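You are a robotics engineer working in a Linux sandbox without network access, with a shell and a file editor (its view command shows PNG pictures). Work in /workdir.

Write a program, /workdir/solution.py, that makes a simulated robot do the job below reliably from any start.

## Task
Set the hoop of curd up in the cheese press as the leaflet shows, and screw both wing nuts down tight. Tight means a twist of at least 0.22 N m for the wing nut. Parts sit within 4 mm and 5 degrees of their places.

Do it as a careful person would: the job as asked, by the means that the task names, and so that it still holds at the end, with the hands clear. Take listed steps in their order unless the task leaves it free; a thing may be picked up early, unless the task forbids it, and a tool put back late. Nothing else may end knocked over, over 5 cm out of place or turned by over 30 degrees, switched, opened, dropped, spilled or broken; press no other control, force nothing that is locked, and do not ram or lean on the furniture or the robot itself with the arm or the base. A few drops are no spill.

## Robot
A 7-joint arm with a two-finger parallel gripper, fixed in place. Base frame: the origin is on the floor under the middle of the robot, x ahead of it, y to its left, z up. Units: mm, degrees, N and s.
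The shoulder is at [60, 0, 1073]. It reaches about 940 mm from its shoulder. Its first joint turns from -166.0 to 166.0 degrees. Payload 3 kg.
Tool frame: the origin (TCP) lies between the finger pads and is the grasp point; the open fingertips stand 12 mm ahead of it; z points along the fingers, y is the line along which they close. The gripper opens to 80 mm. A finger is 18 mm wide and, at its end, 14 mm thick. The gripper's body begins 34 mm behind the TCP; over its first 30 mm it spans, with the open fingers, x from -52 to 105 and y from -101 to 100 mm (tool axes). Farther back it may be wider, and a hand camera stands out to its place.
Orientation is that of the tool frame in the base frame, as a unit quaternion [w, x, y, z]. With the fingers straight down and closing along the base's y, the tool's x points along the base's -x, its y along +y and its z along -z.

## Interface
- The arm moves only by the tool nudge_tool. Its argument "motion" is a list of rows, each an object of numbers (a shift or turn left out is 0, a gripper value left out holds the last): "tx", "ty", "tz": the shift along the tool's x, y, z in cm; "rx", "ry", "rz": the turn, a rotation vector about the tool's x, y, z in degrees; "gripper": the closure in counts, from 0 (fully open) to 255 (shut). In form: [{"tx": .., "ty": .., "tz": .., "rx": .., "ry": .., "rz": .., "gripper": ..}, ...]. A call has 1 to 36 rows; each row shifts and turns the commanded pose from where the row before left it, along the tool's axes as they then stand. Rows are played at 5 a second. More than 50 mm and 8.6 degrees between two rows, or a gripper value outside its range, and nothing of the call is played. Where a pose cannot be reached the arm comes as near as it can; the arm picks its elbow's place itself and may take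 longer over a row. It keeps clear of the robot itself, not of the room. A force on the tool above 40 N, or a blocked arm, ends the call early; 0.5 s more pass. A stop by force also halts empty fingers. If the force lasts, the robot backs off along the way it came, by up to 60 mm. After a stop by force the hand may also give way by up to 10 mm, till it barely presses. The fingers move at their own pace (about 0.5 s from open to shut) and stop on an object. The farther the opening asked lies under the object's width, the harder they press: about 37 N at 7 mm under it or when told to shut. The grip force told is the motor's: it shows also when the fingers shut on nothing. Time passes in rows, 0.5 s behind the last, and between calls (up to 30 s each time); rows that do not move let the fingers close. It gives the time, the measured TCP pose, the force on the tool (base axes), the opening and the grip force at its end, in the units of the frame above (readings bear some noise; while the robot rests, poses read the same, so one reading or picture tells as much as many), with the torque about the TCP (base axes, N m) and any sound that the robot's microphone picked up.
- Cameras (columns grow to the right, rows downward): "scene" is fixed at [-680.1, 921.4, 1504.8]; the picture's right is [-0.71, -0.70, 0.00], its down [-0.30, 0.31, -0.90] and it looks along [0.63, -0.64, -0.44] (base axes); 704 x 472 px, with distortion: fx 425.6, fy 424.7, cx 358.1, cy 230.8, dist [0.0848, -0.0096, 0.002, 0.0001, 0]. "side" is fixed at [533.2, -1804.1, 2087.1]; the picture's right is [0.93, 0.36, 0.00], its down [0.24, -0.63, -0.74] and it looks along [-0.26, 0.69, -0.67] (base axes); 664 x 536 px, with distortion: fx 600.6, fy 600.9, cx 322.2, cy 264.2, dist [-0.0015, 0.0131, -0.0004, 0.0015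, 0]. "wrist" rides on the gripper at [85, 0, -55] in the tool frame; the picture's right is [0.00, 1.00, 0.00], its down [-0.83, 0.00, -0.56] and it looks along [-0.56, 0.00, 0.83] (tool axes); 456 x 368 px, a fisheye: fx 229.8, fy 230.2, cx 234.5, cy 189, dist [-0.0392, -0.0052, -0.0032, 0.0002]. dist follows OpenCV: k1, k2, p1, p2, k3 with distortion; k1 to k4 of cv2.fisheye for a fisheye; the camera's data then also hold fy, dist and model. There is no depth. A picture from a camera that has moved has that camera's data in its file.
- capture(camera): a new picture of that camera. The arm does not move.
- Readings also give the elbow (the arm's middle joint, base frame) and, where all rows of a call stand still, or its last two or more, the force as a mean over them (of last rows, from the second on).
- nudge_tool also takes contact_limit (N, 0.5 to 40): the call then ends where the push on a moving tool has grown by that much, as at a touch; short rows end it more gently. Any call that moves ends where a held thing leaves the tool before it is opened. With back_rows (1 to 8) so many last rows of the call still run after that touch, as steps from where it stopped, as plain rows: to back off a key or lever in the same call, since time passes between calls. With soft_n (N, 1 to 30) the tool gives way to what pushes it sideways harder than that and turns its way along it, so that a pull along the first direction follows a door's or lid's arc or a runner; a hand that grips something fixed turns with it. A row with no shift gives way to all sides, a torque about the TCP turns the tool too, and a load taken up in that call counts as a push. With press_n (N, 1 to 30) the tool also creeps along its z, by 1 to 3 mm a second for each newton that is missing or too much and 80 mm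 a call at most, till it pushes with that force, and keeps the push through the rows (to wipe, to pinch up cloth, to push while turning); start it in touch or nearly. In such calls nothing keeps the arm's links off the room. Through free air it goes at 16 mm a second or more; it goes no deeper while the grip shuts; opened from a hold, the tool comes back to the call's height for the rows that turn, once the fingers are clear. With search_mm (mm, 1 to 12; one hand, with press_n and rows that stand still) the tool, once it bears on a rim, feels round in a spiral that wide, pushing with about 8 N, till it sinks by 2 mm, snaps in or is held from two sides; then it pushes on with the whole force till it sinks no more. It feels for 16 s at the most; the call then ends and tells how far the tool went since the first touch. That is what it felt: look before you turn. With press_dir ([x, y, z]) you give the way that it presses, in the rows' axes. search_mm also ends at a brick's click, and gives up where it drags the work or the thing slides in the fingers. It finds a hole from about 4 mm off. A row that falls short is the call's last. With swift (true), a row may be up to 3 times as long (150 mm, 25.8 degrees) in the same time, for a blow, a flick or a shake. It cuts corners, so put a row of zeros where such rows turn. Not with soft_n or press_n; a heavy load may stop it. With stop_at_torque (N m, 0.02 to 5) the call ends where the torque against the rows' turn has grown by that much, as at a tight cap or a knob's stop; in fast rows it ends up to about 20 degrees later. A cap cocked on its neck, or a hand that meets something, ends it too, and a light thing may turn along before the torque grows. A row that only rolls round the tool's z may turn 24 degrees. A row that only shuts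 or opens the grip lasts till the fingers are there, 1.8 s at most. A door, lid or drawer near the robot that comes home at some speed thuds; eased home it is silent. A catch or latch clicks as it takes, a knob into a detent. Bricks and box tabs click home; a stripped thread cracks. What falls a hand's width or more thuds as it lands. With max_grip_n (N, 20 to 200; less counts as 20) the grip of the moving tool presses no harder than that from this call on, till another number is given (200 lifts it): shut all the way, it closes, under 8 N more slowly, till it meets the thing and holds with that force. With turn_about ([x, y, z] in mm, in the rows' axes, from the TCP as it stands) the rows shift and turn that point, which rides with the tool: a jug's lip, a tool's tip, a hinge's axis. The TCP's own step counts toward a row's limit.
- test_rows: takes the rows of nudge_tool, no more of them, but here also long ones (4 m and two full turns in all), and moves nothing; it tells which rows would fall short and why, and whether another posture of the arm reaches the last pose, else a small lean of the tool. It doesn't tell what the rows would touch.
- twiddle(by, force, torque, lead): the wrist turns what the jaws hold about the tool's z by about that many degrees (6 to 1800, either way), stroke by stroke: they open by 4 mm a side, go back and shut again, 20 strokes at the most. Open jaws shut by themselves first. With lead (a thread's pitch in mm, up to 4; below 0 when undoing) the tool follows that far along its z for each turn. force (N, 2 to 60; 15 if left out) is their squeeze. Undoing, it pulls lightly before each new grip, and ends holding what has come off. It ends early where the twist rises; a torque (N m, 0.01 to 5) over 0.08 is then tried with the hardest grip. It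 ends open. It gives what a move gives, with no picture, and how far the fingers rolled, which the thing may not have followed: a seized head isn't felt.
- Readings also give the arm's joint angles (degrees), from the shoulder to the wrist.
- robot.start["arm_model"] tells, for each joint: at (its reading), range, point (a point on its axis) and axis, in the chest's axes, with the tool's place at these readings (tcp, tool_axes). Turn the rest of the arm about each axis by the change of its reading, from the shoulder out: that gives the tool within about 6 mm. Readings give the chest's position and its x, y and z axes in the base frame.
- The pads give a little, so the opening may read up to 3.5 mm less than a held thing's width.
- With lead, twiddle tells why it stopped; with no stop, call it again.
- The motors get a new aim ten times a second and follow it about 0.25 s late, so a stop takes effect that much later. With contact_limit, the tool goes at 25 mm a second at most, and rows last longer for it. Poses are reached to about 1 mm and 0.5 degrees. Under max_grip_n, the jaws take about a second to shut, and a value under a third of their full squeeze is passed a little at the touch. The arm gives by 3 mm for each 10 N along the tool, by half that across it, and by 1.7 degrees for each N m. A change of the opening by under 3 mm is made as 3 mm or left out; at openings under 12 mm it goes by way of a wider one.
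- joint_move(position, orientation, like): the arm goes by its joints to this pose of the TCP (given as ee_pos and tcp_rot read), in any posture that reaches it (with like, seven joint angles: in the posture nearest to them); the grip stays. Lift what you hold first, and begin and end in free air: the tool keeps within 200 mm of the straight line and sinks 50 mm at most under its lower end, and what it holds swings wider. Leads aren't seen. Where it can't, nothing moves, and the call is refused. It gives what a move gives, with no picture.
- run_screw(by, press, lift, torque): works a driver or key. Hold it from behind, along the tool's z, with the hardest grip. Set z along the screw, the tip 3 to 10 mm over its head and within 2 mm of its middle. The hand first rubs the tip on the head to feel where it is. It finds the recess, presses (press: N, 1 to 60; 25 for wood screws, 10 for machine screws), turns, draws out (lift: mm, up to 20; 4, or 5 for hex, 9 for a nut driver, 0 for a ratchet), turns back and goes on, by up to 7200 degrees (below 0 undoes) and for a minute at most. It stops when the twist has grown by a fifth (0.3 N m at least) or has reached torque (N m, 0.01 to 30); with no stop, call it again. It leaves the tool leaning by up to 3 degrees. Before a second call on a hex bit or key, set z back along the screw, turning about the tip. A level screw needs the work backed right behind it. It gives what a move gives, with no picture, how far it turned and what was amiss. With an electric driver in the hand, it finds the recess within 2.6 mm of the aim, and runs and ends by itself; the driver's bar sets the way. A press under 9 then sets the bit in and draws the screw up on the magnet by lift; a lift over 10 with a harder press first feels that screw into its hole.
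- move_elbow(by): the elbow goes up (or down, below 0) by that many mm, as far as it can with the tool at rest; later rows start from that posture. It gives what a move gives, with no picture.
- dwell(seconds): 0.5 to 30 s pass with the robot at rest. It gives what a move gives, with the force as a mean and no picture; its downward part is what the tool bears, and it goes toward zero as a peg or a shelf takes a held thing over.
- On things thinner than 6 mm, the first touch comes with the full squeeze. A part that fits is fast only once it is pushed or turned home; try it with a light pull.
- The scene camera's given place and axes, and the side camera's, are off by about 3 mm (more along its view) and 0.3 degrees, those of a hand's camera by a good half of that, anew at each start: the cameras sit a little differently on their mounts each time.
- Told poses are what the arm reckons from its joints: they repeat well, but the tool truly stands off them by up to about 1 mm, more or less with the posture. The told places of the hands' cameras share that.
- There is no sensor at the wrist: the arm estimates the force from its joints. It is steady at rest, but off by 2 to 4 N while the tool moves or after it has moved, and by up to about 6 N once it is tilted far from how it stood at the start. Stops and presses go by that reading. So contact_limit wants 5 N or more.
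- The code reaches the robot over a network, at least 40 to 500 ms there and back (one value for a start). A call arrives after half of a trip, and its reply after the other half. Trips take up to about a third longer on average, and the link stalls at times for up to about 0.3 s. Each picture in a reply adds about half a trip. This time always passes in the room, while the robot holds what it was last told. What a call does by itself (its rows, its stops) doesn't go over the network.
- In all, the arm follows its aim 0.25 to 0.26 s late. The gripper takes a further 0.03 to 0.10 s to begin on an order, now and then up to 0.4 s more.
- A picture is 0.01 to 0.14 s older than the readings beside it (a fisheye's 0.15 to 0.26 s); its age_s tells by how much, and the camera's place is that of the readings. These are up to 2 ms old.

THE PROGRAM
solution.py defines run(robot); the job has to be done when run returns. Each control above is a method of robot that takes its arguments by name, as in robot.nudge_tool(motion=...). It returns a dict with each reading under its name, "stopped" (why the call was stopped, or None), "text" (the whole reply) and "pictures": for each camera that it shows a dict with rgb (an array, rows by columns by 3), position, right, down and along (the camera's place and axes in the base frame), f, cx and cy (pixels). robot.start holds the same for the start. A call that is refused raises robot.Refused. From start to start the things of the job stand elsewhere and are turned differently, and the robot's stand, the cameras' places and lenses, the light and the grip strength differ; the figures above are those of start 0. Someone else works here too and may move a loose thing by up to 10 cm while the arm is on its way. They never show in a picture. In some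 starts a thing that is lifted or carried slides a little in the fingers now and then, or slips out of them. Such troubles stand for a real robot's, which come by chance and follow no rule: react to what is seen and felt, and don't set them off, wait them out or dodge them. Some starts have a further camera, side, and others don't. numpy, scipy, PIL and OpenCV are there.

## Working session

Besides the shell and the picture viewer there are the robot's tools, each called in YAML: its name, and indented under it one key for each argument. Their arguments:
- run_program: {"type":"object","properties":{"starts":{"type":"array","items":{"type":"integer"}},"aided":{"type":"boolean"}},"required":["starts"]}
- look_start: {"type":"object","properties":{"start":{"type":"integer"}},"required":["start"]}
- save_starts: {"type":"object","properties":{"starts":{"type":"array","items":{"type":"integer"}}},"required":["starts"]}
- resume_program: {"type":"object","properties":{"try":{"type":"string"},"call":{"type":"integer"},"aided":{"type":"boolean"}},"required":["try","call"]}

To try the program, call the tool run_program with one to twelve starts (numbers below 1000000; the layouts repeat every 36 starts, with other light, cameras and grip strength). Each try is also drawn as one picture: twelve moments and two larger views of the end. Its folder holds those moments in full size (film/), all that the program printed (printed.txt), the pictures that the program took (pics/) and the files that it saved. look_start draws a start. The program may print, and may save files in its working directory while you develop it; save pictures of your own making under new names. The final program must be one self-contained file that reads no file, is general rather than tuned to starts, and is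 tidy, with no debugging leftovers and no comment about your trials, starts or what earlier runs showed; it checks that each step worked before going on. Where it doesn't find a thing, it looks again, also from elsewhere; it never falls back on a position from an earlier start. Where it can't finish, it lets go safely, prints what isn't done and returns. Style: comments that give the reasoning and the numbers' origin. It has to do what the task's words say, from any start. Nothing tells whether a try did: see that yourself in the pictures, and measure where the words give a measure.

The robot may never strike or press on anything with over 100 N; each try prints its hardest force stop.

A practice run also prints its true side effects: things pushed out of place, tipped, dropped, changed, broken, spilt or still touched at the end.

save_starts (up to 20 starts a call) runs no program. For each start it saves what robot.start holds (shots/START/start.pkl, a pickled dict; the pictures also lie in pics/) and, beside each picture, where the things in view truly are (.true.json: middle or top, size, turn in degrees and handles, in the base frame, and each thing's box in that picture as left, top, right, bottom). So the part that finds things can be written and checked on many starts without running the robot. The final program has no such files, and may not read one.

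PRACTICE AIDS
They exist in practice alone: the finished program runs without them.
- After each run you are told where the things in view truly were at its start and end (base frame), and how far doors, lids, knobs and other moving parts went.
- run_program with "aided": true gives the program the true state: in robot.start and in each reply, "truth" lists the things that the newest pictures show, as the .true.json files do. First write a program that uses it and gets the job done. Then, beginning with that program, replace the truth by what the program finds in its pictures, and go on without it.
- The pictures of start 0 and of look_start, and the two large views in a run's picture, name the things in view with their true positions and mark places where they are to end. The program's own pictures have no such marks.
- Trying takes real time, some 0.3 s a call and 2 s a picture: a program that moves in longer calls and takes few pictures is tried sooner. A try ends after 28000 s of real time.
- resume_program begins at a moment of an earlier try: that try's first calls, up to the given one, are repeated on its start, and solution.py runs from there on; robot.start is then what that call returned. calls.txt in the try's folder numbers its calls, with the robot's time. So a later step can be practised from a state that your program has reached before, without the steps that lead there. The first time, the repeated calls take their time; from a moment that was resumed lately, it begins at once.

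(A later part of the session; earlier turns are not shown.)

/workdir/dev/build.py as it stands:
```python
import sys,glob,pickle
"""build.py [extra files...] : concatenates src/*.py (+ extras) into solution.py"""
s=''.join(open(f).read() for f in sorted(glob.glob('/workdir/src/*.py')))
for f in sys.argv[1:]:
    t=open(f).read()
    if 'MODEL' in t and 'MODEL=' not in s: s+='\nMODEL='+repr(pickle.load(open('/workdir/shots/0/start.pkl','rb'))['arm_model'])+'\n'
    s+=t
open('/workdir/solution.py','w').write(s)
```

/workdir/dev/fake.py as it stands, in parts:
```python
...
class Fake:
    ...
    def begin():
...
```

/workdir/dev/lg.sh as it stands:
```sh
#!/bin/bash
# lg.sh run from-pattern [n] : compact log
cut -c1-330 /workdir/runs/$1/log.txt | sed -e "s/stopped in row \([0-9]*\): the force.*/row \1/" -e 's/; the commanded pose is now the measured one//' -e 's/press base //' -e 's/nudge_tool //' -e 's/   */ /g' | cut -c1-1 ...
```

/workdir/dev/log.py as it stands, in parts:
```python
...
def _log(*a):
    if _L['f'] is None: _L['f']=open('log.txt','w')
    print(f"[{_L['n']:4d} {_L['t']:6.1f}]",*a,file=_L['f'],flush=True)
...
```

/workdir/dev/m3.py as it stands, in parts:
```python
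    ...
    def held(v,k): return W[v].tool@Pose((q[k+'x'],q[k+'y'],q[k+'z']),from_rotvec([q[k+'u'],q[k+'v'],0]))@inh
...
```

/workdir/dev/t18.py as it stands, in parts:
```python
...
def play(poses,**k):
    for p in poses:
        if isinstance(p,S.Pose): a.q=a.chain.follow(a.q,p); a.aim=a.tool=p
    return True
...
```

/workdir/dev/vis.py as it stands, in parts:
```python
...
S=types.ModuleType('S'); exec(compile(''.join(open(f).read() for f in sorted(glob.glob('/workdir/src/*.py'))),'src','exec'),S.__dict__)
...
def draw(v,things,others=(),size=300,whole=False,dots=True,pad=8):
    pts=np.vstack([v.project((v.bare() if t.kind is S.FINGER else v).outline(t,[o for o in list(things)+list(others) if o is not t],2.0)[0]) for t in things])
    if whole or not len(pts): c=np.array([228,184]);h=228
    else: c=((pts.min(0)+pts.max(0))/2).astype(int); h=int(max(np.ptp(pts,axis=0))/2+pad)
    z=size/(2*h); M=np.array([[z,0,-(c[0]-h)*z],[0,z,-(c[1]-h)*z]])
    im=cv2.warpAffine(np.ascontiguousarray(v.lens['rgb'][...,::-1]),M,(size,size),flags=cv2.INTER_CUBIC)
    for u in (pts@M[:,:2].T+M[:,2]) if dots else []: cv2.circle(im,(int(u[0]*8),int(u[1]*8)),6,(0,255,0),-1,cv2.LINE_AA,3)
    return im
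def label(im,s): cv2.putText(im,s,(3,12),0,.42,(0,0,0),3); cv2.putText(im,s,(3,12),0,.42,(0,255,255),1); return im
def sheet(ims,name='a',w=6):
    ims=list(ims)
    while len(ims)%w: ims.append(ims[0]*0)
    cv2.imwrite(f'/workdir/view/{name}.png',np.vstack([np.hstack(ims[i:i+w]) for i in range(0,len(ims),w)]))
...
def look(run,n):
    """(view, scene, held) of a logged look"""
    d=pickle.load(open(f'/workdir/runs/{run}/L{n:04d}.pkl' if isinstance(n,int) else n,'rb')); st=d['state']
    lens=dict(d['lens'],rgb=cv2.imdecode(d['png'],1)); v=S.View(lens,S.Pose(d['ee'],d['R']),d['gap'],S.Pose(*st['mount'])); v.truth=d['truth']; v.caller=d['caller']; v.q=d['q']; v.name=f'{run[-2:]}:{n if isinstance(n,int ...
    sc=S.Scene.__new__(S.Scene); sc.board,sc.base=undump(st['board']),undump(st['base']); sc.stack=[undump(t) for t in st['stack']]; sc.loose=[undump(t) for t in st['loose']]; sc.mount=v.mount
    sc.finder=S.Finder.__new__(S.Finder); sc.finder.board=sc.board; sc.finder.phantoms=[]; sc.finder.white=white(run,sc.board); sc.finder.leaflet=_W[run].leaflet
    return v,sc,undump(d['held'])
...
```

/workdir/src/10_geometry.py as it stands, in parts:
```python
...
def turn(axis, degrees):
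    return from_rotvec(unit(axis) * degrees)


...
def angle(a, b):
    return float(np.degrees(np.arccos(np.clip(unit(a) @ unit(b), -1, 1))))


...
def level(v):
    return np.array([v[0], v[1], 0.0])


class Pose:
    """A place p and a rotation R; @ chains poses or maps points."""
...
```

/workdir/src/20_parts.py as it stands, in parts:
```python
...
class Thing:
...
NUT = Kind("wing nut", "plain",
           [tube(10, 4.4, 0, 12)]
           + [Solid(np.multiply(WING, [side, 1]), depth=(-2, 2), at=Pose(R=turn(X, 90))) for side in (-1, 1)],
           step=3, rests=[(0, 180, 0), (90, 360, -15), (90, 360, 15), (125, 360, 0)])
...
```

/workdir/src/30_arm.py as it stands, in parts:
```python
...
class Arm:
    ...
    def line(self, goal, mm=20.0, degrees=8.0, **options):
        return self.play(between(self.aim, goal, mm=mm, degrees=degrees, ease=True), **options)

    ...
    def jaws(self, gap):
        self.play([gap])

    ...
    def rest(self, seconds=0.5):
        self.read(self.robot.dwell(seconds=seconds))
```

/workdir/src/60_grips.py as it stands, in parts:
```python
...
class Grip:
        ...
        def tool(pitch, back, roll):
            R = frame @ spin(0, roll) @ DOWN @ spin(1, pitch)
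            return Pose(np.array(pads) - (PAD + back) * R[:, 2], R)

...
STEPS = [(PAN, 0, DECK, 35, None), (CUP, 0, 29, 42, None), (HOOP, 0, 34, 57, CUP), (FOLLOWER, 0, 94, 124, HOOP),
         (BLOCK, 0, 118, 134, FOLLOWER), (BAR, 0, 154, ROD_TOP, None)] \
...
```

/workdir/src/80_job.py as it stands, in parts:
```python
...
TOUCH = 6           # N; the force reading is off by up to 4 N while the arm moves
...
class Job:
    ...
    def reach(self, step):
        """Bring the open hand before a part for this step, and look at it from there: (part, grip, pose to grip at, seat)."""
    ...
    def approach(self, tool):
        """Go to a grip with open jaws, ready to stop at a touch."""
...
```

```bash
cd /workdir; dev/lg.sh 031_start119 "done wing nut" 140 | grep -v "^ *\(spring\|collar\)" | cut -c1-190 | head -90
```

```text
[ 391 644.5] put_in ==== done wing nut cpu3.0
[ 397 651.5] sight_press True tilt0.0 at[591.6 411.7 861.9] 
[ 397 651.5] sight_seated score 0.76 wing nut tilt0.4 at[533.2 470.1 980.7] in press [ 82.6 0.2 217.1] 
[ 400 657.4] grip_nut F[0.9 0.6 1.7] gap 19.1 q[ 38. 25. 8. 97. -4. 58. -74.] 
[ 421 721.2] wind (1800, 22.5, 0) -> None T[0.19, 0.11, -0.2] F[0.5 0.4 0.8] gap 19.1 q7 -73.4 
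[ 429 730.6] sight_press True tilt0.0 at[591.1 412. 861.6] 
[ 429 730.6] sight_seated score 0.73 wing nut tilt0.2 at[532.9 470. 974.4] in press [ 82.1 -0.1 211.1] 
[ 429 730.6] decide wing nut tilt89 at[355.5 -82.1 -2.2] lean2 pitch90 cost106.2 gap63 press=False steps1 
[ 441 752.6] relocate wing nut tilt89.0 at[755.8 73.9 750.3] moved 0.7 
[ 441 752.6] decide wing nut tilt89 at[355.6 -82.3 -1.6] lean1 pitch90 cost106.2 gap63 press=False steps1 
[ 445 761.3] relocate wing nut tilt88.8 at[755.5 74. 750.3] moved 0.3 
[ 449 768.4] {'contact_limit': 6} STOP row 6
[ 450 770.1] gap 45.1 tool z 753.6
[ 451 771.9] gap 44.2 tool z 793.2
[ 451 771.9] pick gap 44.2 F[0.5 0.4 0.9] 
[ 452 775.3] {} STOP stopped in row 14: the held thing left the tool F [1.2, 1.4, 0.6] T [-0.04, 0.0, -0.29] gap 0.0 q [ 15. 9. 18. 150. -15. 22. -94.]
[ 453 776.7] check_grip TROUBLE the wing nut isn't in the fingers
[ 453 776.7] put_in TROUBLE the wing nut isn't in the fingers
[ 466 795.8] sight_press True tilt0.0 at[592.5 412.9 861.7] 
[ 466 795.8] survey 
 wing nut tilt132.1 at[793.6 392.3 748.2] cpu4.8
[ 466 795.8] decide None 
[ 474 818.9] relocate None cpu5.8
[ 486 844.1] sight_press True tilt0.0 at[592.2 412.8 861.7] 
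[ 486 844.1] survey 
 wing nut tilt88.6 at[665.7 75.1 758.6] cpu5.1
[ 486 844.1] decide wing nut tilt89 at[ 291.1 -145.2 6.7] lean26 pitch115 cost114.5 gap63 press=False steps1 
[ 498 869.1] relocate None cpu6.2
[ 510 890.1] sight_press True tilt0.0 at[592.3 412.5 861.6] 
[ 510 890.1] survey 
 wing nut tilt126.1 at[592.8 599.6 748.3] cpu4.1
[ 510 890.1] decide None 
[ 522 919.6] relocate None cpu5.8
[ 526 933.4] sight_press True tilt0.0 at[592.2 413.8 861.7] 
[ 526 933.4] survey 
 wing nut tilt90.6 at[470. 240.2 749.8] 
[ 526 933.4] decide wing nut tilt91 at[ 36.1 -167.4 -2.1] lean1 pitch90 cost106.2 gap63 press=False steps1 
[ 538 956.5] relocate None cpu5.9
[ 550 982.1] sight_press True tilt0.0 at[592.3 413.3 861.6] 
[ 550 982.1] survey 
 wing nut tilt91.7 at[812.7 390.6 749.8] cpu4.9
[ 550 982.1] decide None 
[ 552 991.2] relocate None 
[ 563 1005.4] sight_press True tilt0.0 at[592.5 413. 861.7] 
[ 563 1005.4] survey 
 wing nut tilt90.6 at[485.5 224.4 749.9] cpu4.1
[ 563 1005.4] decide wing nut tilt91 at[ 58.2 -167.6 -2. ] lean1 pitch90 cost106.2 gap63 press=False steps1 
[ 575 1031.8] relocate None cpu5.7
[ 587 1057.4] sight_press True tilt0.0 at[592.2 412.9 861.7] 
[ 587 1057.4] survey 
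 wing nut tilt129.3 at[522.1 671.6 748.3] cpu4.5
[ 587 1057.4] decide None 
[ 595 1079.2] relocate None cpu5.0
[ 607 1100.3] sight_press True tilt0.0 at[591.8 412.6 861.5] 
[ 607 1100.3] survey 
 wing nut tilt90.8 at[456.8 252.5 749.7] cpu4.9
[ 607 1100.3] decide wing nut tilt91 at[ 18. -168.1 -2.2] lean1 pitch90 cost106.2 gap63 press=False steps1 
[ 619 1127.0] relocate None cpu7.1
[ 619 1127.0] pick TROUBLE the wing nut isn't where it was seen
[ 619 1127.0] put_in TROUBLE the wing nut isn't where it was seen
[ 632 1151.7] sight_press True tilt0.0 at[592.1 412.6 861.6] 
[ 632 1151.7] survey 
 wing nut tilt129.1 at[592.8 601.6 748.2] cpu4.1
[ 632 1151.7] decide None 
[ 644 1182.1] relocate None cpu6.3
[ 656 1206.8] sight_press True tilt0.0 at[592.4 413.1 861.7] 
[ 656 1206.8] survey 
 wing nut tilt91.1 at[655.1 52.6 749.9] cpu4.7
[ 656 1206.8] decide wing nut tilt91 at[ 299.6 -168.6 -2. ] lean1 pitch90 cost106.2 gap63 press=False steps1 
[ 666 1232.2] joint_move {} STOP None F [0.1, -0.2, 0.5] T [0.15, -0.2, -0.16] gap 80.1 q [ -67. 38. 99. 124. -40. 69. -175.]
[ 670 1236.8] relocate None cpu5.7
[ 682 1262.2] sight_press True tilt0.0 at[592.4 413. 861.7] 
[ 682 1262.2] survey 
 wing nut tilt89.4 at[652.7 87.8 760.4] cpu4.8
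[ 682 1262.2] decide wing nut tilt89 at[ 273. -145.5 8.6] lean1 pitch90 cost106.2 gap63 press=False steps1 
[ 694 1287.1] relocate None cpu5.6
[ 706 1308.1] sight_press True tilt0.0 at[591.8 412.4 861.7] 
[ 706 1308.1] survey 
 cpu4.9
[ 710 1324.0] decide None 
[ 718 1344.7] relocate None cpu6.1
[ 730 1367.1] sight_press True tilt0.0 at[592. 412.8 861.6] 
[ 730 1367.1] survey 
 wing nut tilt73.2 at[519.4 666.4 755.2] cpu4.9
[ 730 1367.1] decide None 
[ 736 1387.4] joint_move {} STOP None F [0.9, 0.5, 1.3] T [0.01, 0.09, -0.35] gap 80.1 q [ 53. -10. -3. 134. -1. 56. 66.]
[ 744 1403.9] relocate None cpu6.0
[ 756 1429.1] sight_press True tilt0.0 at[592.2 412.8 861.7] 
[ 756 1429.1] survey 
 cpu4.9
```

```bash
cd /workdir; dev/lg.sh 031_start135 "done wing nut" 140 | cut -c1-190 | head -60
```

```text
[ 320 555.4] put_in ==== done wing nut 
[ 326 563.7] sight_press True tilt0.0 at[600.1 262.7 861.7] 
[ 326 563.7] sight_seated score 0.61 wing nut tilt0.6 at[541.4 321.2 977.7] in press [ 82.7 0.2 214.3] 
[ 334 575.9] grip_nut F[-4.6 -2.5 1. ] gap 19.2 q[ 23. 11. 11. 118. -3. 51. -98.] 
[ 355 648.7] wind (1800, 22.5, 0) -> None T[-0.09, 0.07, -0.11] F[-1.4 1.4 0.1] gap 19.2 q7 -95.8 
[ 363 659.3] sight_press True tilt0.0 at[600. 263.3 862. ] 
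[ 363 659.3] sight_seated score 0.66 wing nut tilt0.8 at[542.1 322.1 971.6] in press [ 82.3 -0.2 208. ] 
[ 363 659.3] decide wing nut tilt0 at[349.8 123.6 -0.3] lean20 pitch20 cost110.3 gap63 press=False steps1 
[ 367 667.7] relocate wing nut tilt0.0 at[903.5 75.9 751.4] moved 2.9 
[ 371 675.1] gap 0.0 tool z 767.5
[ 372 676.6] check_grip TROUBLE the wing nut isn't in the fingers
[ 372 676.6] pick TROUBLE the wing nut isn't in the fingers
[ 372 676.6] put_in TROUBLE the wing nut isn't in the fingers
[ 385 696.4] sight_press True tilt0.0 at[600.5 263.9 861.5] 
[ 385 696.4] survey 
 wing nut tilt90.9 at[758.2 293.3 749.7] cpu4.2
[ 385 696.4] decide None 
[ 397 721.1] relocate wing nut tilt0.0 at[752.1 293.7 751.5] moved 6.3 cpu5.3
[ 397 721.1] decide None 
[ 397 721.1] shove TROUBLE no way to grip the wing nut
[ 397 721.1] pick TROUBLE no way to grip the wing nut
[ 397 721.1] put_in TROUBLE no way to grip the wing nut
[ 410 746.9] sight_press True tilt0.0 at[600.4 263.2 861.6] 
[ 410 746.9] survey 
 wing nut tilt41.9 at[668.5 364.3 756. ] cpu5.2
[ 410 746.9] decide None 
[ 422 772.9] relocate wing nut tilt0.0 at[765.9 285.7 751.5] moved 125.2 cpu4.9
[ 422 772.9] decide None 
[ 422 772.9] shove TROUBLE no way to grip the wing nut
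[ 422 772.9] pick TROUBLE no way to grip the wing nut
[ 422 772.9] put_in TROUBLE no way to grip the wing nut
[ 435 800.6] sight_press True tilt0.0 at[600.4 263.5 861.5] 
[ 435 800.6] survey 
 wing nut tilt44.2 at[670.1 358.9 758.5] cpu4.3
[ 435 800.6] decide None 
[ 447 827.6] relocate None cpu5.4
[ 459 853.0] sight_press True tilt0.0 at[600.8 263.5 861.5] 
[ 459 853.0] survey 
 wing nut tilt83.4 at[779.8 260. 758.6] cpu5.2
[ 459 853.0] decide None 
[ 471 883.0] relocate None cpu6.5
[ 483 907.3] sight_press True tilt0.0 at[600.5 263.7 861.5] 
[ 483 907.3] survey 
 wing nut tilt85.1 at[508.5 542.2 749.7] cpu4.6
[ 483 907.3] decide None 
[ 495 932.8] relocate None cpu5.9
[ 507 956.9] sight_press True tilt0.0 at[600.2 263.6 861.5] 
[ 507 956.9] survey 
 wing nut tilt131.1 at[673.4 373.3 748.1] cpu5.0
[ 507 956.9] decide None 
[ 513 978.0] joint_move {} STOP None F [-0.5, -0.6, 1.2] T [0.04, 0.02, 0.19] gap 79.7 q [ 32. -22. -11. 146. -4. 56. 63.]
[ 521 995.1] relocate None cpu5.3
[ 533 1022.8] sight_press True tilt0.0 at[600. 263.2 861.6] 
[ 533 1022.8] survey 
 wing nut tilt89.0 at[672.2 -72.4 759.2] cpu3.9
[ 533 1022.8] decide wing nut tilt89 at[ 288.4 -144.7 7.4] lean9 pitch80 cost109.2 gap63 press=False steps1 
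[ 543 1047.3] joint_move {} STOP None F [-1.0, 0.6, 0.2] T [0.1, 0.0, 0.01] gap 79.7 q [ 102. 37. -105. 129. 39. 68. 110.]
[ 547 1052.3] relocate None cpu4.8
[ 559 1077.3] sight_press True tilt0.0 at[600.6 263.6 861.6] 
[ 559 1077.3] survey 
```

```bash
cd /workdir; for s in 118 119 129 137 138; do echo == $s; grep -B5 -E "check_grip TROUBLE" runs/031_start$s/log.txt | cut -c1-210 | sed 's/   */ /g' | grep -E "decide|pick|left the tool|gap|TROUBLE"; done; echo; dev/lg.sh 031_start129 "done wing nut" 75 | tail -n +7 | cut -c1-170
```

```text
== 118
[ 108 168.9] decide pusher block tilt0 at[364.3 14.6 5.9] lean0 pitch0 cost0.0 gap60 press=True steps1 
[ 117 184.9] pick gap 43.2 F[-0.3 -0.2 -0.2] 
[ 118 188.5] nudge_tool {} STOP stopped in row 13: the held thing left the tool; the commanded pose is now the measured one F [0.3, -0.6, 1.1] T [0.16, 0.02, 0.05] gap 0.0 q [ 33. 8. -6. 116. 1. 56. 
[ 119 189.8] check_grip TROUBLE the pusher block isn't in the fingers
== 119
[ 231 363.8] decide spring tilt0 at[363.2 117.2 3. ] lean40 pitch40 cost3.2 gap35 press=True steps1 
[ 241 386.5] pick gap 17.4 F[ 1.1 -0.8 -0.5] 
[ 242 388.0] nudge_tool {} STOP stopped in row 5: the held thing left the tool; the commanded pose is now the measured one F [0.3, 0.2, 1.5] T [-0.09, 0.01, -0.26] gap 0.0 q [ -11. 59. 37. 68. -55. 
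[ 243 389.2] check_grip TROUBLE the spring isn't in the fingers
[ 450 770.1] gap 45.1 tool z 753.6
[ 451 771.9] gap 44.2 tool z 793.2
[ 451 771.9] pick gap 44.2 F[0.5 0.4 0.9] 
[ 452 775.3] nudge_tool {} STOP stopped in row 14: the held thing left the tool; the commanded pose is now the measured one F [1.2, 1.4, 0.6] T [-0.04, 0.0, -0.29] gap 0.0 q [ 15. 9. 18. 150. -15. 22. -
[ 453 776.7] check_grip TROUBLE the wing nut isn't in the fingers
== 129
[ 183 240.0] decide spring tilt0 at[251.7 135.4 15.1] lean0 pitch0 cost0.0 gap35 press=True steps1 
[ 194 255.3] pick gap 17.8 F[ 1.9 0.2 -0.4] 
[ 195 257.5] nudge_tool {} STOP stopped in row 7: the held thing left the tool; the commanded pose is now the measured one F [1.6, 0.8, 0.6] T [-0.05, 0.03, 0.02] gap 0.0 q [ 20. 33. 3. 79. -2. 69. -5
[ 196 258.5] check_grip TROUBLE the spring isn't in the fingers
[ 410 615.6] gap 44.8 tool z 752.3
[ 411 617.1] gap 44.8 tool z 792.5
[ 411 617.1] pick gap 44.8 F[1.9 0.3 0.2] cpu2.2
[ 412 623.8] nudge_tool {} STOP stopped in row 30: the held thing left the tool; the commanded pose is now the measured one F [1.3, 0.0, 1.8] T [0.06, 0.14, -0.21] gap 0.0 q [ 40. 49. 44. 111. -68. 96. -
[ 413 624.9] check_grip TROUBLE the wing nut isn't in the fingers
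[ 482 743.8] gap 44.4 tool z 767.7
[ 483 745.3] gap 44.4 tool z 807.7
[ 483 745.3] pick gap 44.4 F[ 2. -0.4 0.9] cpu3.0
[ 484 746.8] nudge_tool {} STOP stopped in row 4: the held thing left the tool; the commanded pose is now the measured one F [1.8, -0.4, 1.9] T [0.09, 0.1, -0.17] gap 0.0 q [ 64. 37. 10. 109. -34. 76. -1
[ 485 747.9] check_grip TROUBLE the wing nut isn't in the fingers
== 137
[ 397 656.9] decide wing nut tilt0 at[253.8 -63.2 11.6] lean0 pitch0 cost0.0 gap37 press=True steps1 
[ 405 670.8] gap 19.2 tool z 765.4
[ 406 672.5] nudge_tool {} STOP stopped in row 5: the held thing left the tool; the commanded pose is now the measured one F [0.6, 0.2, 0.0] T [0.07, 0.15, -0.23] gap 0.0 q [ 14. 44. -4. 94. 4. 
[ 406 672.5] gap 0.0 tool z 805.6
[ 407 673.7] check_grip TROUBLE the wing nut isn't in the fingers
== 138
[ 144 252.2] lower True off [ 0.2 -2.4 -0.2 0.1 0.1 -0. ] F[-1. 0.2 0.3] gap 29.5 q[ 33. 40. 15. 111. -20. 32. 106.] 
[ 147 256.6] decide cross bar tilt0 at[-198.2 -66.6 8.8] lean14 pitch14 cost1.1 gap47 press=True steps1 
[ 155 269.2] pick gap 29.5 F[-1.9 0. -0.5] 
[ 156 270.8] nudge_tool {} STOP stopped in row 3: the held thing left the tool; the commanded pose is now the measured one F [-0.5, -0.3, -0.7] T [-0.06, 0.04, 0.15] gap 0.0 q [ 18. 27. 32. 114. 0. 43.
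[ 157 272.1] check_grip TROUBLE the cross bar isn't in the fingers

[ 386 577.1] sight_seated score 0.50 wing nut tilt1.8 at[423.9 436.3 973.5] in press [ 81.5 -1.2 210.3] 
[ 386 577.1] decide wing nut tilt91 at[356.2 -81.2 -2.1] lean2 pitch90 cost106.2 gap55 press=False steps1 
[ 398 596.9] relocate wing nut tilt89.5 at[650.8 41.3 749.5] moved 0.9 
[ 398 596.9] decide wing nut tilt89 at[356.3 -82. -2.1] lean1 pitch90 cost106.2 gap55 press=False steps1 
[ 402 605.9] relocate wing nut tilt89.5 at[651.3 40.6 749.3] moved 0.9 
[ 409 614.1] {'contact_limit': 6} STOP row 4
[ 410 615.6] gap 44.8 tool z 752.3
[ 411 617.1] gap 44.8 tool z 792.5
[ 411 617.1] pick gap 44.8 F[1.9 0.3 0.2] cpu2.2
[ 412 623.8] {} STOP stopped in row 30: the held thing left the tool F [1.3, 0.0, 1.8] T [0.06, 0.14, -0.21] gap 0.0 q [ 40. 49. 44. 111. -68. 96. -13.]
[ 413 624.9] check_grip TROUBLE the wing nut isn't in the fingers
[ 413 624.9] put_in TROUBLE the wing nut isn't in the fingers
[ 420 639.2] joint_move {} STOP None F [1.6, 0.9, 0.0] T [-0.07, 0.08, 0.03] gap 50.0 q [ 47. -28. -10. 151. -6. 57. -4.]
[ 428 646.8] sight_press True tilt0.0 at[483.3 380.2 861.6] 
[ 428 646.8] survey 
 wing nut tilt92.6 at[305.8 433.8 761.4] 
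[ 428 646.8] decide wing nut tilt93 at[-165. -47. 9.7] lean32 pitch125 cost111.5 gap63 press=False steps1 
[ 438 669.6] joint_move {} STOP None F [0.8, 0.3, 1.1] T [-0.13, 0.03, 0.05] gap 79.6 q [ 118. -46. -55. 147. -39. 69. -188.]
[ 442 672.8] relocate wing nut tilt88.5 at[304.8 432.5 762. ] moved 1.7 
[ 442 672.8] decide wing nut tilt89 at[-164.9 -48.7 10.3] lean26 pitch115 cost114.5 gap63 press=False steps3 
[ 445 677.4] pick TROUBLE no change of posture: it found no way there; nothing moved
[ 445 677.4] put_in TROUBLE no change of posture: it found no way there; nothing moved
[ 458 695.6] sight_press True tilt0.0 at[483.2 380. 861.5] 
[ 458 695.6] survey 
 wing nut tilt91.0 at[305.7 433.3 761.3] 
[ 458 695.6] decide wing nut tilt91 at[-164.8 -47.5 9.6] lean24 pitch115 cost114.5 gap63 press=False steps1 
[ 468 718.1] joint_move {} STOP None F [1.8, -0.1, 0.0] T [-0.01, 0.01, -0.03] gap 80.0 q [ -57. 52. 122. 146. -44. 73. -185.]
[ 472 722.5] relocate wing nut tilt89.7 at[305.7 432.7 761.5] moved 0.6 
[ 472 722.5] decide wing nut tilt90 at[-164.4 -47.9 9.8] lean35 pitch125 cost111.5 gap63 press=False steps3 
[ 475 733.1] joint_move {} STOP None F [1.4, 0.8, -0.4] T [-0.2, -0.01, -0.14] gap 63.0 q [ 54. -26. 4. 150. 2. 56. -41.]
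[ 478 736.9] relocate wing nut tilt92.0 at[304.2 432.3 761.7] moved 1.6 
[ 481 742.3] {'contact_limit': 6} STOP row 7
[ 482 743.8] gap 44.4 tool z 767.7
[ 483 745.3] gap 44.4 tool z 807.7
[ 483 745.3] pick gap 44.4 F[ 2. -0.4 0.9] cpu3.0
[ 484 746.8] {} STOP stopped in row 4: the held thing left the tool F [1.8, -0.4, 1.9] T [0.09, 0.1, -0.17] gap 0.0 q [ 64. 37. 10. 109. -34. 76. -19.]
[ 485 747.9] check_grip TROUBLE the wing nut isn't in the fingers
[ 485 747.9] put_in TROUBLE the wing nut isn't in the fingers
[ 498 764.3] sight_press True tilt0.0 at[483.3 379.8 861.5] 
[ 498 764.3] survey 
 wing nut tilt89.5 at[221.9 441.3 761.3] 
[ 498 764.3] decide wing nut tilt90 at[-229.9 -100.9 9.6] lean2 pitch90 cost106.2 gap63 press=False steps1 
[ 510 784.0] relocate wing nut tilt89.7 at[220.6 440.7 761.4] moved 1.4 
[ 510 784.0] decide wing nut tilt90 at[-230.4 -102.2 9.7] lean1 pitch90 cost106.2 gap63 press=False steps1 
[ 514 788.3] relocate wing nut tilt90.7 at[221.1 441.4 761.6] moved 0.9 
[ 517 794.1] {'contact_limit': 6} STOP row 6
[ 518 795.6] gap 44.8 tool z 764.0
[ 519 797.1] gap 44.8 tool z 804.1
[ 519 797.1] pick gap 44.8 F[ 1.9 0.4 -0.4] cpu2.8
[ 522 802.3] sight_held score 0.61 wing nut tilt34.8 at[267.9 444.8 791.5] slid [-0.1 0.1 1. 0.1 0.1 -0. ] 
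[ 523 805.0] lower True off [-0.2 -0.5 0.1 -0.2 0.1 0. ] F[0.8 0.4 2.9] gap 44.8 q[64. 52. 0. 88. 2. 95. 2.] 
[ 526 808.5] decide wing nut tilt0 at[-199.8 -65.6 11.6] lean0 pitch0 cost0.0 gap37 press=True steps1 
[ 530 813.8] relocate wing nut tilt0.0 at[271.7 456.2 763.2] moved 11.6 
[ 533 818.7] gap 19.0 tool z 765.8
[ 534 820.3] gap 19.0 tool z 806.3
[ 534 820.3] pick gap 19.0 F[ 0.7 0.3 -0.8] 
[ 537 824.8] sight_held score 0.31 wing nut tilt0.2 at[542.3 322.2 992.2] slid [ 0. -0.4 -0.1 0.1 -0. -0. ] 
[ 537 824.8] sight_press True tilt0.0 at[479.7 378.9 861.5] 
[ 540 828.0] {'contact_limit': 6} STOP row 4
[ 541 833.4] {'press_n': 3, 'search_mm': 4} STOP stopped in row 2: it sank and bears again, or is held from two sides F [2.5, 2.0, 1.3] T [-0.07, 0.05, -0.02] gap 18.6 q 
[ 542 834.7] {'contact_limit': 6} STOP row 3
[ 542 834.7] lower True off [ 1.5 -0.1 0.6 -0.1 0.3 0.1] F[1.2 0.8 1.4] gap 18.6 q[ 27. 11. 7. 118. -2. 51. -115.] 
[ 543 839.7] start_thread T[-0.12, 0.11, 0.1] F[ 3.5 -2. -2.4] q7 62.6 held [-0.5 -0.4 14.2] 
[ 548 844.6] sight_press True tilt0.0 at[482.7 376.6 861.2] 
[ 548 844.6] sight_seated score 0.57 wing nut tilt2.6 at[540.6 319.5 978.2] in press [-81.9 -0.4 215.4] 
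[ 548 844.6] put_in ==== done wing nut cpu4.2
[ 554 850.1] sight_press True tilt0.0 at[482.3 376.8 861.6] 
[ 554 850.1] sight_seated score 0.43 wing nut tilt0.5 at[539.4 319.6 979.5] in press [-80.9 0.2 216.3] 
[ 558 856.1] grip_nut F[2.5 1.6 1.8] gap 19.0 q[ 27. 11. 7. 118. -1. 51. -103.] 
```

```bash
cd /workdir/dev; cat vis.py off.py mkres.py x_nut.py; ls ../runs/031_start129/L0[45]* | tr '\n' ' ' | sed 's/..\/runs\/031_start129\///g'
```

```text
import sys,time,glob,pickle,os; sys.path[:0]=['/workdir','/workdir/dev']
import numpy as np, cv2, types
np.set_printoptions(precision=2,suppress=True,linewidth=200)
S=types.ModuleType('S'); exec(compile(''.join(open(f).read() for f in sorted(glob.glob('/workdir/src/*.py'))),'src','exec'),S.__dict__)
import world
def load(f,mount=None):
    d=pickle.load(open(f,'rb')); v=S.View(d['pictures']['wrist'],S.Pose(d['ee'],d['R']),d['gap'],mount or S.Pose()); v.name=f.split('/')[-1][:-4]; v.truth=d.get('truth'); return v
def truths(v): return [world.convert(S,t) for t in v.truth if t['name'] in world.NAMES]
def draw(v,things,others=(),size=300,whole=False,dots=True,pad=8):
    pts=np.vstack([v.project((v.bare() if t.kind is S.FINGER else v).outline(t,[o for o in list(things)+list(others) if o is not t],2.0)[0]) for t in things])
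    if whole or not len(pts): c=np.array([228,184]);h=228
    else: c=((pts.min(0)+pts.max(0))/2).astype(int); h=int(max(np.ptp(pts,axis=0))/2+pad)
    z=size/(2*h); M=np.array([[z,0,-(c[0]-h)*z],[0,z,-(c[1]-h)*z]])
    im=cv2.warpAffine(np.ascontiguousarray(v.lens['rgb'][...,::-1]),M,(size,size),flags=cv2.INTER_CUBIC)
    for u in (pts@M[:,:2].T+M[:,2]) if dots else []: cv2.circle(im,(int(u[0]*8),int(u[1]*8)),6,(0,255,0),-1,cv2.LINE_AA,3)
    return im
def label(im,s): cv2.putText(im,s,(3,12),0,.42,(0,0,0),3); cv2.putText(im,s,(3,12),0,.42,(0,255,255),1); return im
def sheet(ims,name='a',w=6):
    ims=list(ims)
    while len(ims)%w: ims.append(ims[0]*0)
    cv2.imwrite(f'/workdir/view/{name}.png',np.vstack([np.hstack(ims[i:i+w]) for i in range(0,len(ims),w)]))
def mvec(m): return np.r_[m.p,S.rotvec(m.R)]
def mounter(p=None,spread=(1.5,1.5,2,.25,.25,.25)): return S.Mover([S.Thing(S.FINGER,p or S.Pose())],spread,centre=np.zeros(3))
KINDS={k.name:k for k in (S.BASE,S.PAN,S.CUP,S.HOOP,S.FOLLOWER,S.BLOCK,S.BAR,S.SPRING,S.COLLAR,S.NUT,S.BOARD,S.LEAFLET)}
def undump(d): return d and S.Thing(KINDS[d[0]],S.Pose(d[1],d[2]))
def look(run,n):
    """(view, scene, held) of a logged look"""
    d=pickle.load(open(f'/workdir/runs/{run}/L{n:04d}.pkl' if isinstance(n,int) else n,'rb')); st=d['state']
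    lens=dict(d['lens'],rgb=cv2.imdecode(d['png'],1)); v=S.View(lens,S.Pose(d['ee'],d['R']),d['gap'],S.Pose(*st['mount'])); v.truth=d['truth']; v.caller=d['caller']; v.q=d['q']; v.name=f'{run[-2:]}:{n if isinstance(n,int) else int(n[-8:-4])}'
    sc=S.Scene.__new__(S.Scene); sc.board,sc.base=undump(st['board']),undump(st['base']); sc.stack=[undump(t) for t in st['stack']]; sc.loose=[undump(t) for t in st['loose']]; sc.mount=v.mount
    sc.finder=S.Finder.__new__(S.Finder); sc.finder.board=sc.board; sc.finder.phantoms=[]; sc.finder.white=white(run,sc.board); sc.finder.leaflet=_W[run].leaflet
    return v,sc,undump(d['held'])
_W={}
def white(run,board):
    if run not in _W:
        ds=[pickle.load(open(f,'rb')) for f in sorted(glob.glob(f'/workdir/runs/{run}/L*.pkl'))[:4]]
        b=undump(ds[-1]['state']['board'])
        _W[run]=S.Finder(b,[S.View(dict(d['lens'],rgb=cv2.imdecode(d['png'],1)),S.Pose(d['ee'],d['R']),d['gap']) for d in ds[:3]])
    return _W[run].white
def looks(run,caller=None):
    for f in sorted(glob.glob(f'/workdir/runs/{run}/L*.pkl')):
        if caller is None or pickle.load(open(f,'rb'))['caller']==caller: yield look(run,f)
# offline Job at a logged look: job(run, call)
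from vis import *
def job(run,n,leaflet=None):
    d=pickle.load(open(f'/workdir/runs/{run}/L{n:04d}.pkl','rb')); st=d['state']
    j=S.Job(types.SimpleNamespace(start=world.start(0))); sc=j.scene; a=j.arm
    sc.board,sc.base=undump(st['board']),undump(st['base']); sc.stack=[undump(t) for t in st['stack']]; sc.loose=[undump(t) for t in st['loose']]
    sc.finder=S.Finder.__new__(S.Finder); sc.finder.board=sc.board; sc.finder.phantoms=[]; sc.finder.leaflet=undump(st['leaflet'])
    a.tool=a.aim=S.Pose(d['ee'],d['R']); a.q=d['q']; a.gap=d['gap']; j.held=undump(d['held'])
    return j
# mkres.py RUN CALL : writes dev/_state.py, which makes Scene.begin restore the state logged at that call (build with: dev/log.py dev/_state.py)
from vis import *
run,n=sys.argv[1],int(sys.argv[2]); f=f'/workdir/runs/{run}/S{n:04d}.pkl'
if os.path.exists(f): st=pickle.load(open(f,'rb'))
else: d=pickle.load(open(f.replace('/S','/L'),'rb')); st=dict(d['state'],aim=(d['ee'],d['R']),white=pickle.load(open(sorted(glob.glob(f'/workdir/runs/{run}/S*.pkl'))[0],'rb'))['white'])
def L(x): return x.tolist() if isinstance(x,np.ndarray) else [L(y) for y in x] if isinstance(x,(list,tuple)) else x
import vis; white(run,undump(st['board'])); t=vis._W[run].leaflet; st['leaflet']=(t.kind.name,t.pose.p,t.pose.R)
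st={k:L(v) for k,v in st.items()}
st.setdefault('white',None); st['white']=st['white'] or white(run,undump(st['board'])).tolist()
open('/workdir/dev/_state.py','w').write(f'''
STATE={st!r}
def _restore(sc):
    K={{k.name:k for k in PARTS+[BASE,BOARD,LEAFLET]}}; T=lambda d:Thing(K[d[0]],Pose(d[1],d[2]))
    sc.board,sc.base,sc.stack,sc.loose=T(STATE['board']),T(STATE['base']),[T(d) for d in STATE['stack']],[T(d) for d in STATE['loose']]
    sc.mount=Pose(*STATE['mount']); sc.finder=Finder.__new__(Finder); sc.finder.board=sc.board; sc.finder.phantoms=[]; sc.finder.leaflet=T(STATE['leaflet']); sc.finder.white=np.array(STATE['white']); sc.arm.aim=Pose(*STATE['aim'])
Scene.begin=_restore
_ci=Chain.__init__
Chain.__init__=lambda s,st:_ci(s,dict(st,arm_model=MODEL))
''')

def _work(self):
    self.scene.begin(); self.scene.survey()
    self.attempt("nut", self.put_in, STEPS[11])
Job.work=_work
L0402.pkl L0418.pkl L0424.pkl L0428.pkl L0432.pkl L0436.pkl L0442.pkl L0450.pkl L0454.pkl L0458.pkl L0462.pkl L0466.pkl L0472.pkl L0478.pkl L0490.pkl L0494.pkl L0498.pkl L0502.pkl L0506.pkl L0510.pkl L0514.pkl L0522.pkl L0530.pkl L0537.pkl L0548.pkl L0551.pkl L0554.pkl L0584.pkl L0587.pkl L0591.pkl L0594.pkl 
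```

```bash
cd /workdir/dev; export OMP_NUM_THREADS=1; cat > _a.py <<'E'
from vis import *
ims=[]
for run,ns in (('031_start129',(390,394,398,402,432,436,442,478,502,506,510,514,522)),('031_start119',(433,437,441,445)),('031_start135',(367,))):
    for n in ns:
        try: v,sc,held=look(run,n)
        except Exception as e: print(run,n,e); continue
        t=S.Thing(held.kind,v.tool@held.pose) if held else [t for t in sc.loose if t.kind is S.NUT][0]
        ims.append(label(draw(v,[t],dots=False,pad=14),f'{v.name} {t.tilt:.0f} r{np.degrees(np.arcsin(t.pose.R[2,0])):.0f}'))
sheet(ims)
E
python3 _a.py
```

```text
(no output)
```

View /workdir/view/a.png

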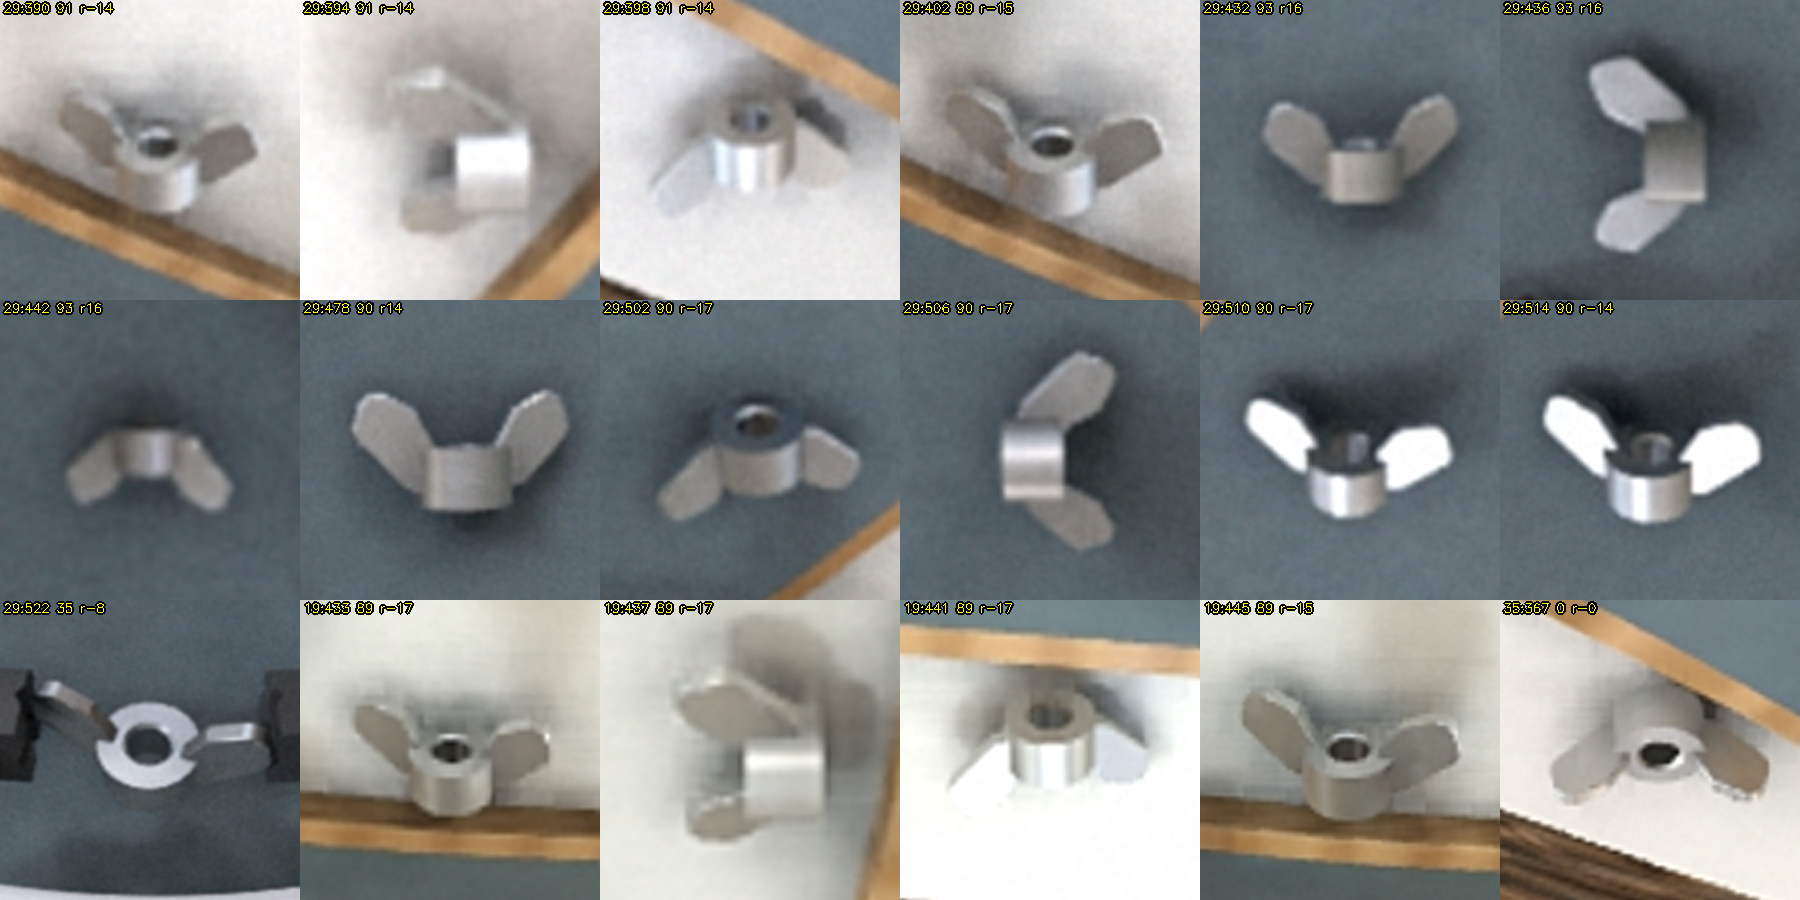

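```bash
cd /workdir; for r in runs/01[5-8]_* runs/027_* runs/028_* runs/030_*; do [ -f $r/log.txt ] && echo -n "$(basename $r):$(grep "check_grip TROUBLE" $r/log.txt | sed -e 's/.*TROUBLE the //' -e "s/ isn.*//" | tr '\n' ',') "; done; echo
cat > dev/x_creep.py <<'E'

def _work(self):
    arm,scene=self.arm,self.scene
    scene.begin()
    scene.loose=[t for t in scene.loose if t.kind is not NUT or t.tilt>45]
    for variant in ('full','soft','roll7','full'):
        try:
            thing,grip,tool,seat=self.reach(STEPS[11])
        except Trouble as e: _log('X',e); return
        if variant=='roll7':
            low=thing.pose.R[:,0]*-np.sign(thing.pose.R[2,0]); ax=np.cross(Z,level(low))
            tool=Pose(tool.p,turn(ax,7)@tool.R)+Z*4
        self.approach(tool)
        arm.line(arm.aim+Z*-(grip.felt+3+4*(variant=='roll7')),mm=1,contact_limit=TOUCH)
        z0=arm.tool.p[2]
        arm.play([0],max_grip_n=20 if variant=='soft' else 200)
        gaps=[arm.gap]; scene.look()
        arm.line(arm.aim+Z*5); gaps.append(arm.gap); scene.look()
        for i in range(8):
            arm.rest(2); gaps.append(arm.gap)
            if arm.gap<30: break
            if i in(1,4,7): scene.look()
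        _log('X',variant,'tilt',round(thing.tilt),'lean',round(angle(tool.axis,-Z)),'z',z0,'force',arm.reply['grasp_force'],'gaps',gaps)
        arm.line(arm.aim+Z*-4.5); arm.jaws(60); arm.line(arm.aim+Z*55)
Job.work=_work
E
python3 dev/build.py dev/log.py dev/x_creep.py
```

```text
015_start36: 015_start37: 015_start40: 015_start41: 016_start36: 016_start37: 016_start39: 016_start40: 016_start41: 016_start48: 017_start36: 017_start37: 017_start39: 017_start40: 017_start41: 018_start38: 018_start47: 018_start56: 018_start57: 018_start63: 018_start64: 018_start69: 018_start72: 027_start103: 027_start105: 027_start74: 027_start78: 027_start83: 027_start92: 027_start93: 027_start96: 028_start96:wing nut, 030_start96: 
```

run_program:
  starts: [47,57,60,119]
  aided: true

```text
start 47: the program ran to its end; ended at 143 s after 95 calls; force stops 0; side effects: none; picture: runs/032_start47/film.png
truly, at the start (base frame, mm): press base middle [590.0, 414.0, 862.0], turned -45.0 degrees; drip pan middle [488.0, 566.0, 760.0], turned -45.0 degrees; drain cup middle [284.0, 513.0, 766.0], turned 143.0 degrees; cheese hoop middle [363.0, 636.0, 797.0], turned -159.0 degrees; follower disc middle [853.0, 148.0, 760.0], turned 24.0 degrees; pusher block middle [673.0, 132.0, 770.0], turned -86.0 degrees; cross bar middle [520.0, 286.0, 761.0], turned -45.0 degrees; press spring middle [763.0, 371.0, 767.0], turned -80.0 degrees; brass collar middle [643.0, 255.0, 768.0], turned -45.0 degrees; press spring middle [901.0, 212.0, 755.0], turned -82.0 degrees; brass collar middle [682.0, 216.0, 768.0], turned -45.0 degrees; wing nut middle [771.0, 298.0, 764.0], turned -129.0 degrees; wing nut middle [755.0, 76.0, 750.0], turned 51.0 degrees
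truly, at the end (base frame, mm): press base middle [590.0, 414.0, 862.0], turned -45.0 degrees; drip pan middle [488.0, 566.0, 760.0], turned -45.0 degrees; drain cup middle [284.0, 513.0, 766.0], turned 143.0 degrees; cheese hoop middle [363.0, 636.0, 797.0], turned -159.0 degrees; follower disc middle [853.0, 148.0, 760.0], turned 24.0 degrees; pusher block middle [673.0, 132.0, 770.0], turned -86.0 degrees; cross bar middle [520.0, 286.0, 761.0], turned -45.0 degrees; press spring middle [763.0, 371.0, 767.0], turned -80.0 degrees; brass collar middle [643.0, 255.0, 768.0], turned -45.0 degrees; press spring middle [901.0, 212.0, 755.0], turned -82.0 degrees; brass collar middle [682.0, 216.0, 768.0], turned -45.0 degrees; wing nut middle [772.0, 299.0, 764.0], turned -129.0 degrees; wing nut middle [755.0, 76.0, 750.0], turned 51.0 degrees; parts board middle [562.0, 385.0, 755.0], turned -45.0 degrees

start 57: the program ran to its end; ended at 290 s after 186 calls; force stops 0; side effects: none; picture: runs/032_start57/film.png
truly, at the start (base frame, mm): press base middle [484.0, 378.0, 862.0], turned -45.0 degrees; drip pan middle [382.0, 530.0, 760.0], turned -45.0 degrees; drain cup middle [297.0, 417.0, 766.0], turned -45.0 degrees; cheese hoop middle [244.0, 589.0, 797.0], turned -94.0 degrees; follower disc middle [725.0, 104.0, 766.0], turned -127.0 degrees; pusher block middle [798.0, 172.0, 758.0], turned 10.0 degrees; cross bar middle [414.0, 251.0, 761.0], turned -45.0 degrees; press spring middle [523.0, 31.0, 749.0], turned 133.0 degrees; brass collar middle [537.0, 219.0, 768.0], turned -45.0 degrees; press spring middle [729.0, 268.0, 767.0], turned 174.0 degrees; brass collar middle [576.0, 180.0, 768.0], turned -45.0 degrees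; wing nut middle [677.0, 224.0, 764.0], turned 158.0 degrees; wing nut middle [652.0, 41.0, 750.0], turned 77.0 degrees; parts board middle [456.0, 350.0, 755.0], turned -45.0 degrees
truly, at the end (base frame, mm): press base middle [484.0, 378.0, 862.0], turned -45.0 degrees; drip pan middle [382.0, 530.0, 760.0], turned -45.0 degrees; drain cup middle [297.0, 417.0, 766.0], turned -45.0 degrees; cheese hoop middle [244.0, 589.0, 797.0], turned -94.0 degrees; follower disc middle [725.0, 104.0, 766.0], turned -127.0 degrees; pusher block middle [798.0, 172.0, 758.0], turned 10.0 degrees; cross bar middle [414.0, 251.0, 761.0], turned -45.0 degrees; press spring middle [523.0, 31.0, 749.0], turned 133.0 degrees; brass collar middle [537.0, 219.0, 768.0], turned -45.0 degrees; press spring middle [729.0, 268.0, 767.0], turned 174.0 degrees; brass collar middle [576.0, 180.0, 768.0], turned -45.0 degrees; wing nut middle [677.0, 224.0, 764.0], turned 158.0 degrees; wing nut middle [650.0, 38.0, 750.0], turned 74.0 degrees; parts board middle [456.0, 350.0, 755.0], turned -45.0 degrees

start 60: the program ran to its end; ended at 329 s after 182 calls; force stops 0; side effects: none; picture: runs/032_start60/film.png
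truly, at the start (base frame, mm): press base middle [660.0, -125.0, 862.0], turned -90.0 degrees; drip pan middle [695.0, 55.0, 760.0], turned -90.0 degrees; drain cup middle [555.0, 35.0, 766.0], turned -90.0 degrees; cheese hoop middle [573.0, 182.0, 797.0], turned -168.0 degrees; follower disc middle [739.0, -424.0, 772.0], turned 57.0 degrees; pusher block middle [614.0, -425.0, 770.0], turned 173.0 degrees; cross bar middle [520.0, -165.0, 761.0], turned -90.0 degrees; press spring middle [475.0, -356.0, 767.0], turned -119.0 degrees; brass collar middle [585.0, -275.0, 768.0], turned -90.0 degrees; press spring middle [748.0, -335.0, 767.0], turned -36.0 degrees; brass collar middle [585.0, -330.0, 768.0], turned -90.0 degrees; wing nut middle [520.0, -325.0, 764.0], turned -90.0 degrees; wing nut middle [555.0, -475.0, 750.0], turned 6.0 degrees; parts board middle [620.0, -125.0, 755.0], turned -90.0 degrees
truly, at the end (base frame, mm): press base middle [660.0, -125.0, 862.0], turned -90.0 degrees; drip pan middle [695.0, 55.0, 760.0], turned -90.0 degrees; drain cup middle [555.0, 35.0, 766.0], turned -90.0 degrees; cheese hoop middle [573.0, 182.0, 797.0], turned -168.0 degrees; follower disc middle [739.0, -424.0, 772.0], turned 57.0 degrees; pusher block middle [539.0, -392.0, 770.0], turned 168.0 degrees; cross bar middle [520.0, -165.0, 761.0], turned -90.0 degrees; press spring middle [475.0, -356.0, 767.0], turned -119.0 degrees; brass collar middle [585.0, -275.0, 768.0], turned -90.0 degrees; press spring middle [748.0, -335.0, 767.0], turned -36.0 degrees; brass collar middle [585.0, -330.0, 768.0], turned -90.0 degrees; wing nut middle [520.0, -325.0, 764.0], turned -90.0 degrees; wing nut middle [550.0, -474.0, 750.0], turned 2.0 degrees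; parts board middle [620.0, -125.0, 755.0], turned -90.0 degrees

start 119: the program ran to its end; ended at 157 s after 97 calls; force stops 0; side effects: none; picture: runs/032_start119/film.png
truly, at the start (base frame, mm): press base middle [590.0, 414.0, 862.0], turned -45.0 degrees; drip pan middle [488.0, 566.0, 760.0], turned -45.0 degrees; drain cup middle [284.0, 513.0, 766.0], turned 143.0 degrees; cheese hoop middle [363.0, 636.0, 797.0], turned -159.0 degrees; follower disc middle [853.0, 148.0, 760.0], turned 24.0 degrees; pusher block middle [673.0, 132.0, 770.0], turned -86.0 degrees; cross bar middle [520.0, 286.0, 761.0], turned -45.0 degrees; press spring middle [763.0, 371.0, 767.0], turned -80.0 degrees; brass collar middle [643.0, 255.0, 768.0], turned -45.0 degrees; press spring middle [901.0, 212.0, 755.0], turned -82.0 degrees; brass collar middle [682.0, 216.0, 768.0], turned -45.0 degrees; wing nut middle [771.0, 298.0, 764.0], turned -129.0 degrees; wing nut middle [755.0, 76.0, 750.0], turned 51.0 degrees; parts board middle [562.0, 385.0, 755.0], turned -45.0 degrees
truly, at the end (base frame, mm): press base middle [595.0, 416.0, 862.0], turned -42.0 degrees; drip pan middle [488.0, 566.0, 760.0], turned -45.0 degrees; drain cup middle [284.0, 513.0, 766.0], turned 143.0 degrees; cheese hoop middle [363.0, 636.0, 797.0], turned -159.0 degrees; follower disc middle [853.0, 148.0, 760.0], turned 24.0 degrees; pusher block middle [673.0, 132.0, 770.0], turned -86.0 degrees; cross bar middle [520.0, 286.0, 761.0], turned -45.0 degrees; press spring middle [763.0, 371.0, 767.0], turned -80.0 degrees; brass collar middle [643.0, 255.0, 768.0], turned -45.0 degrees; press spring middle [901.0, 212.0, 755.0], turned -82.0 degrees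; brass collar middle [682.0, 216.0, 768.0], turned -45.0 degrees; wing nut middle [773.0, 298.0, 764.0], turned -129.0 degrees; wing nut middle [755.0, 76.0, 750.0], turned 51.0 degrees; parts board middle [562.0, 385.0, 755.0], turned -45.0 degrees
```

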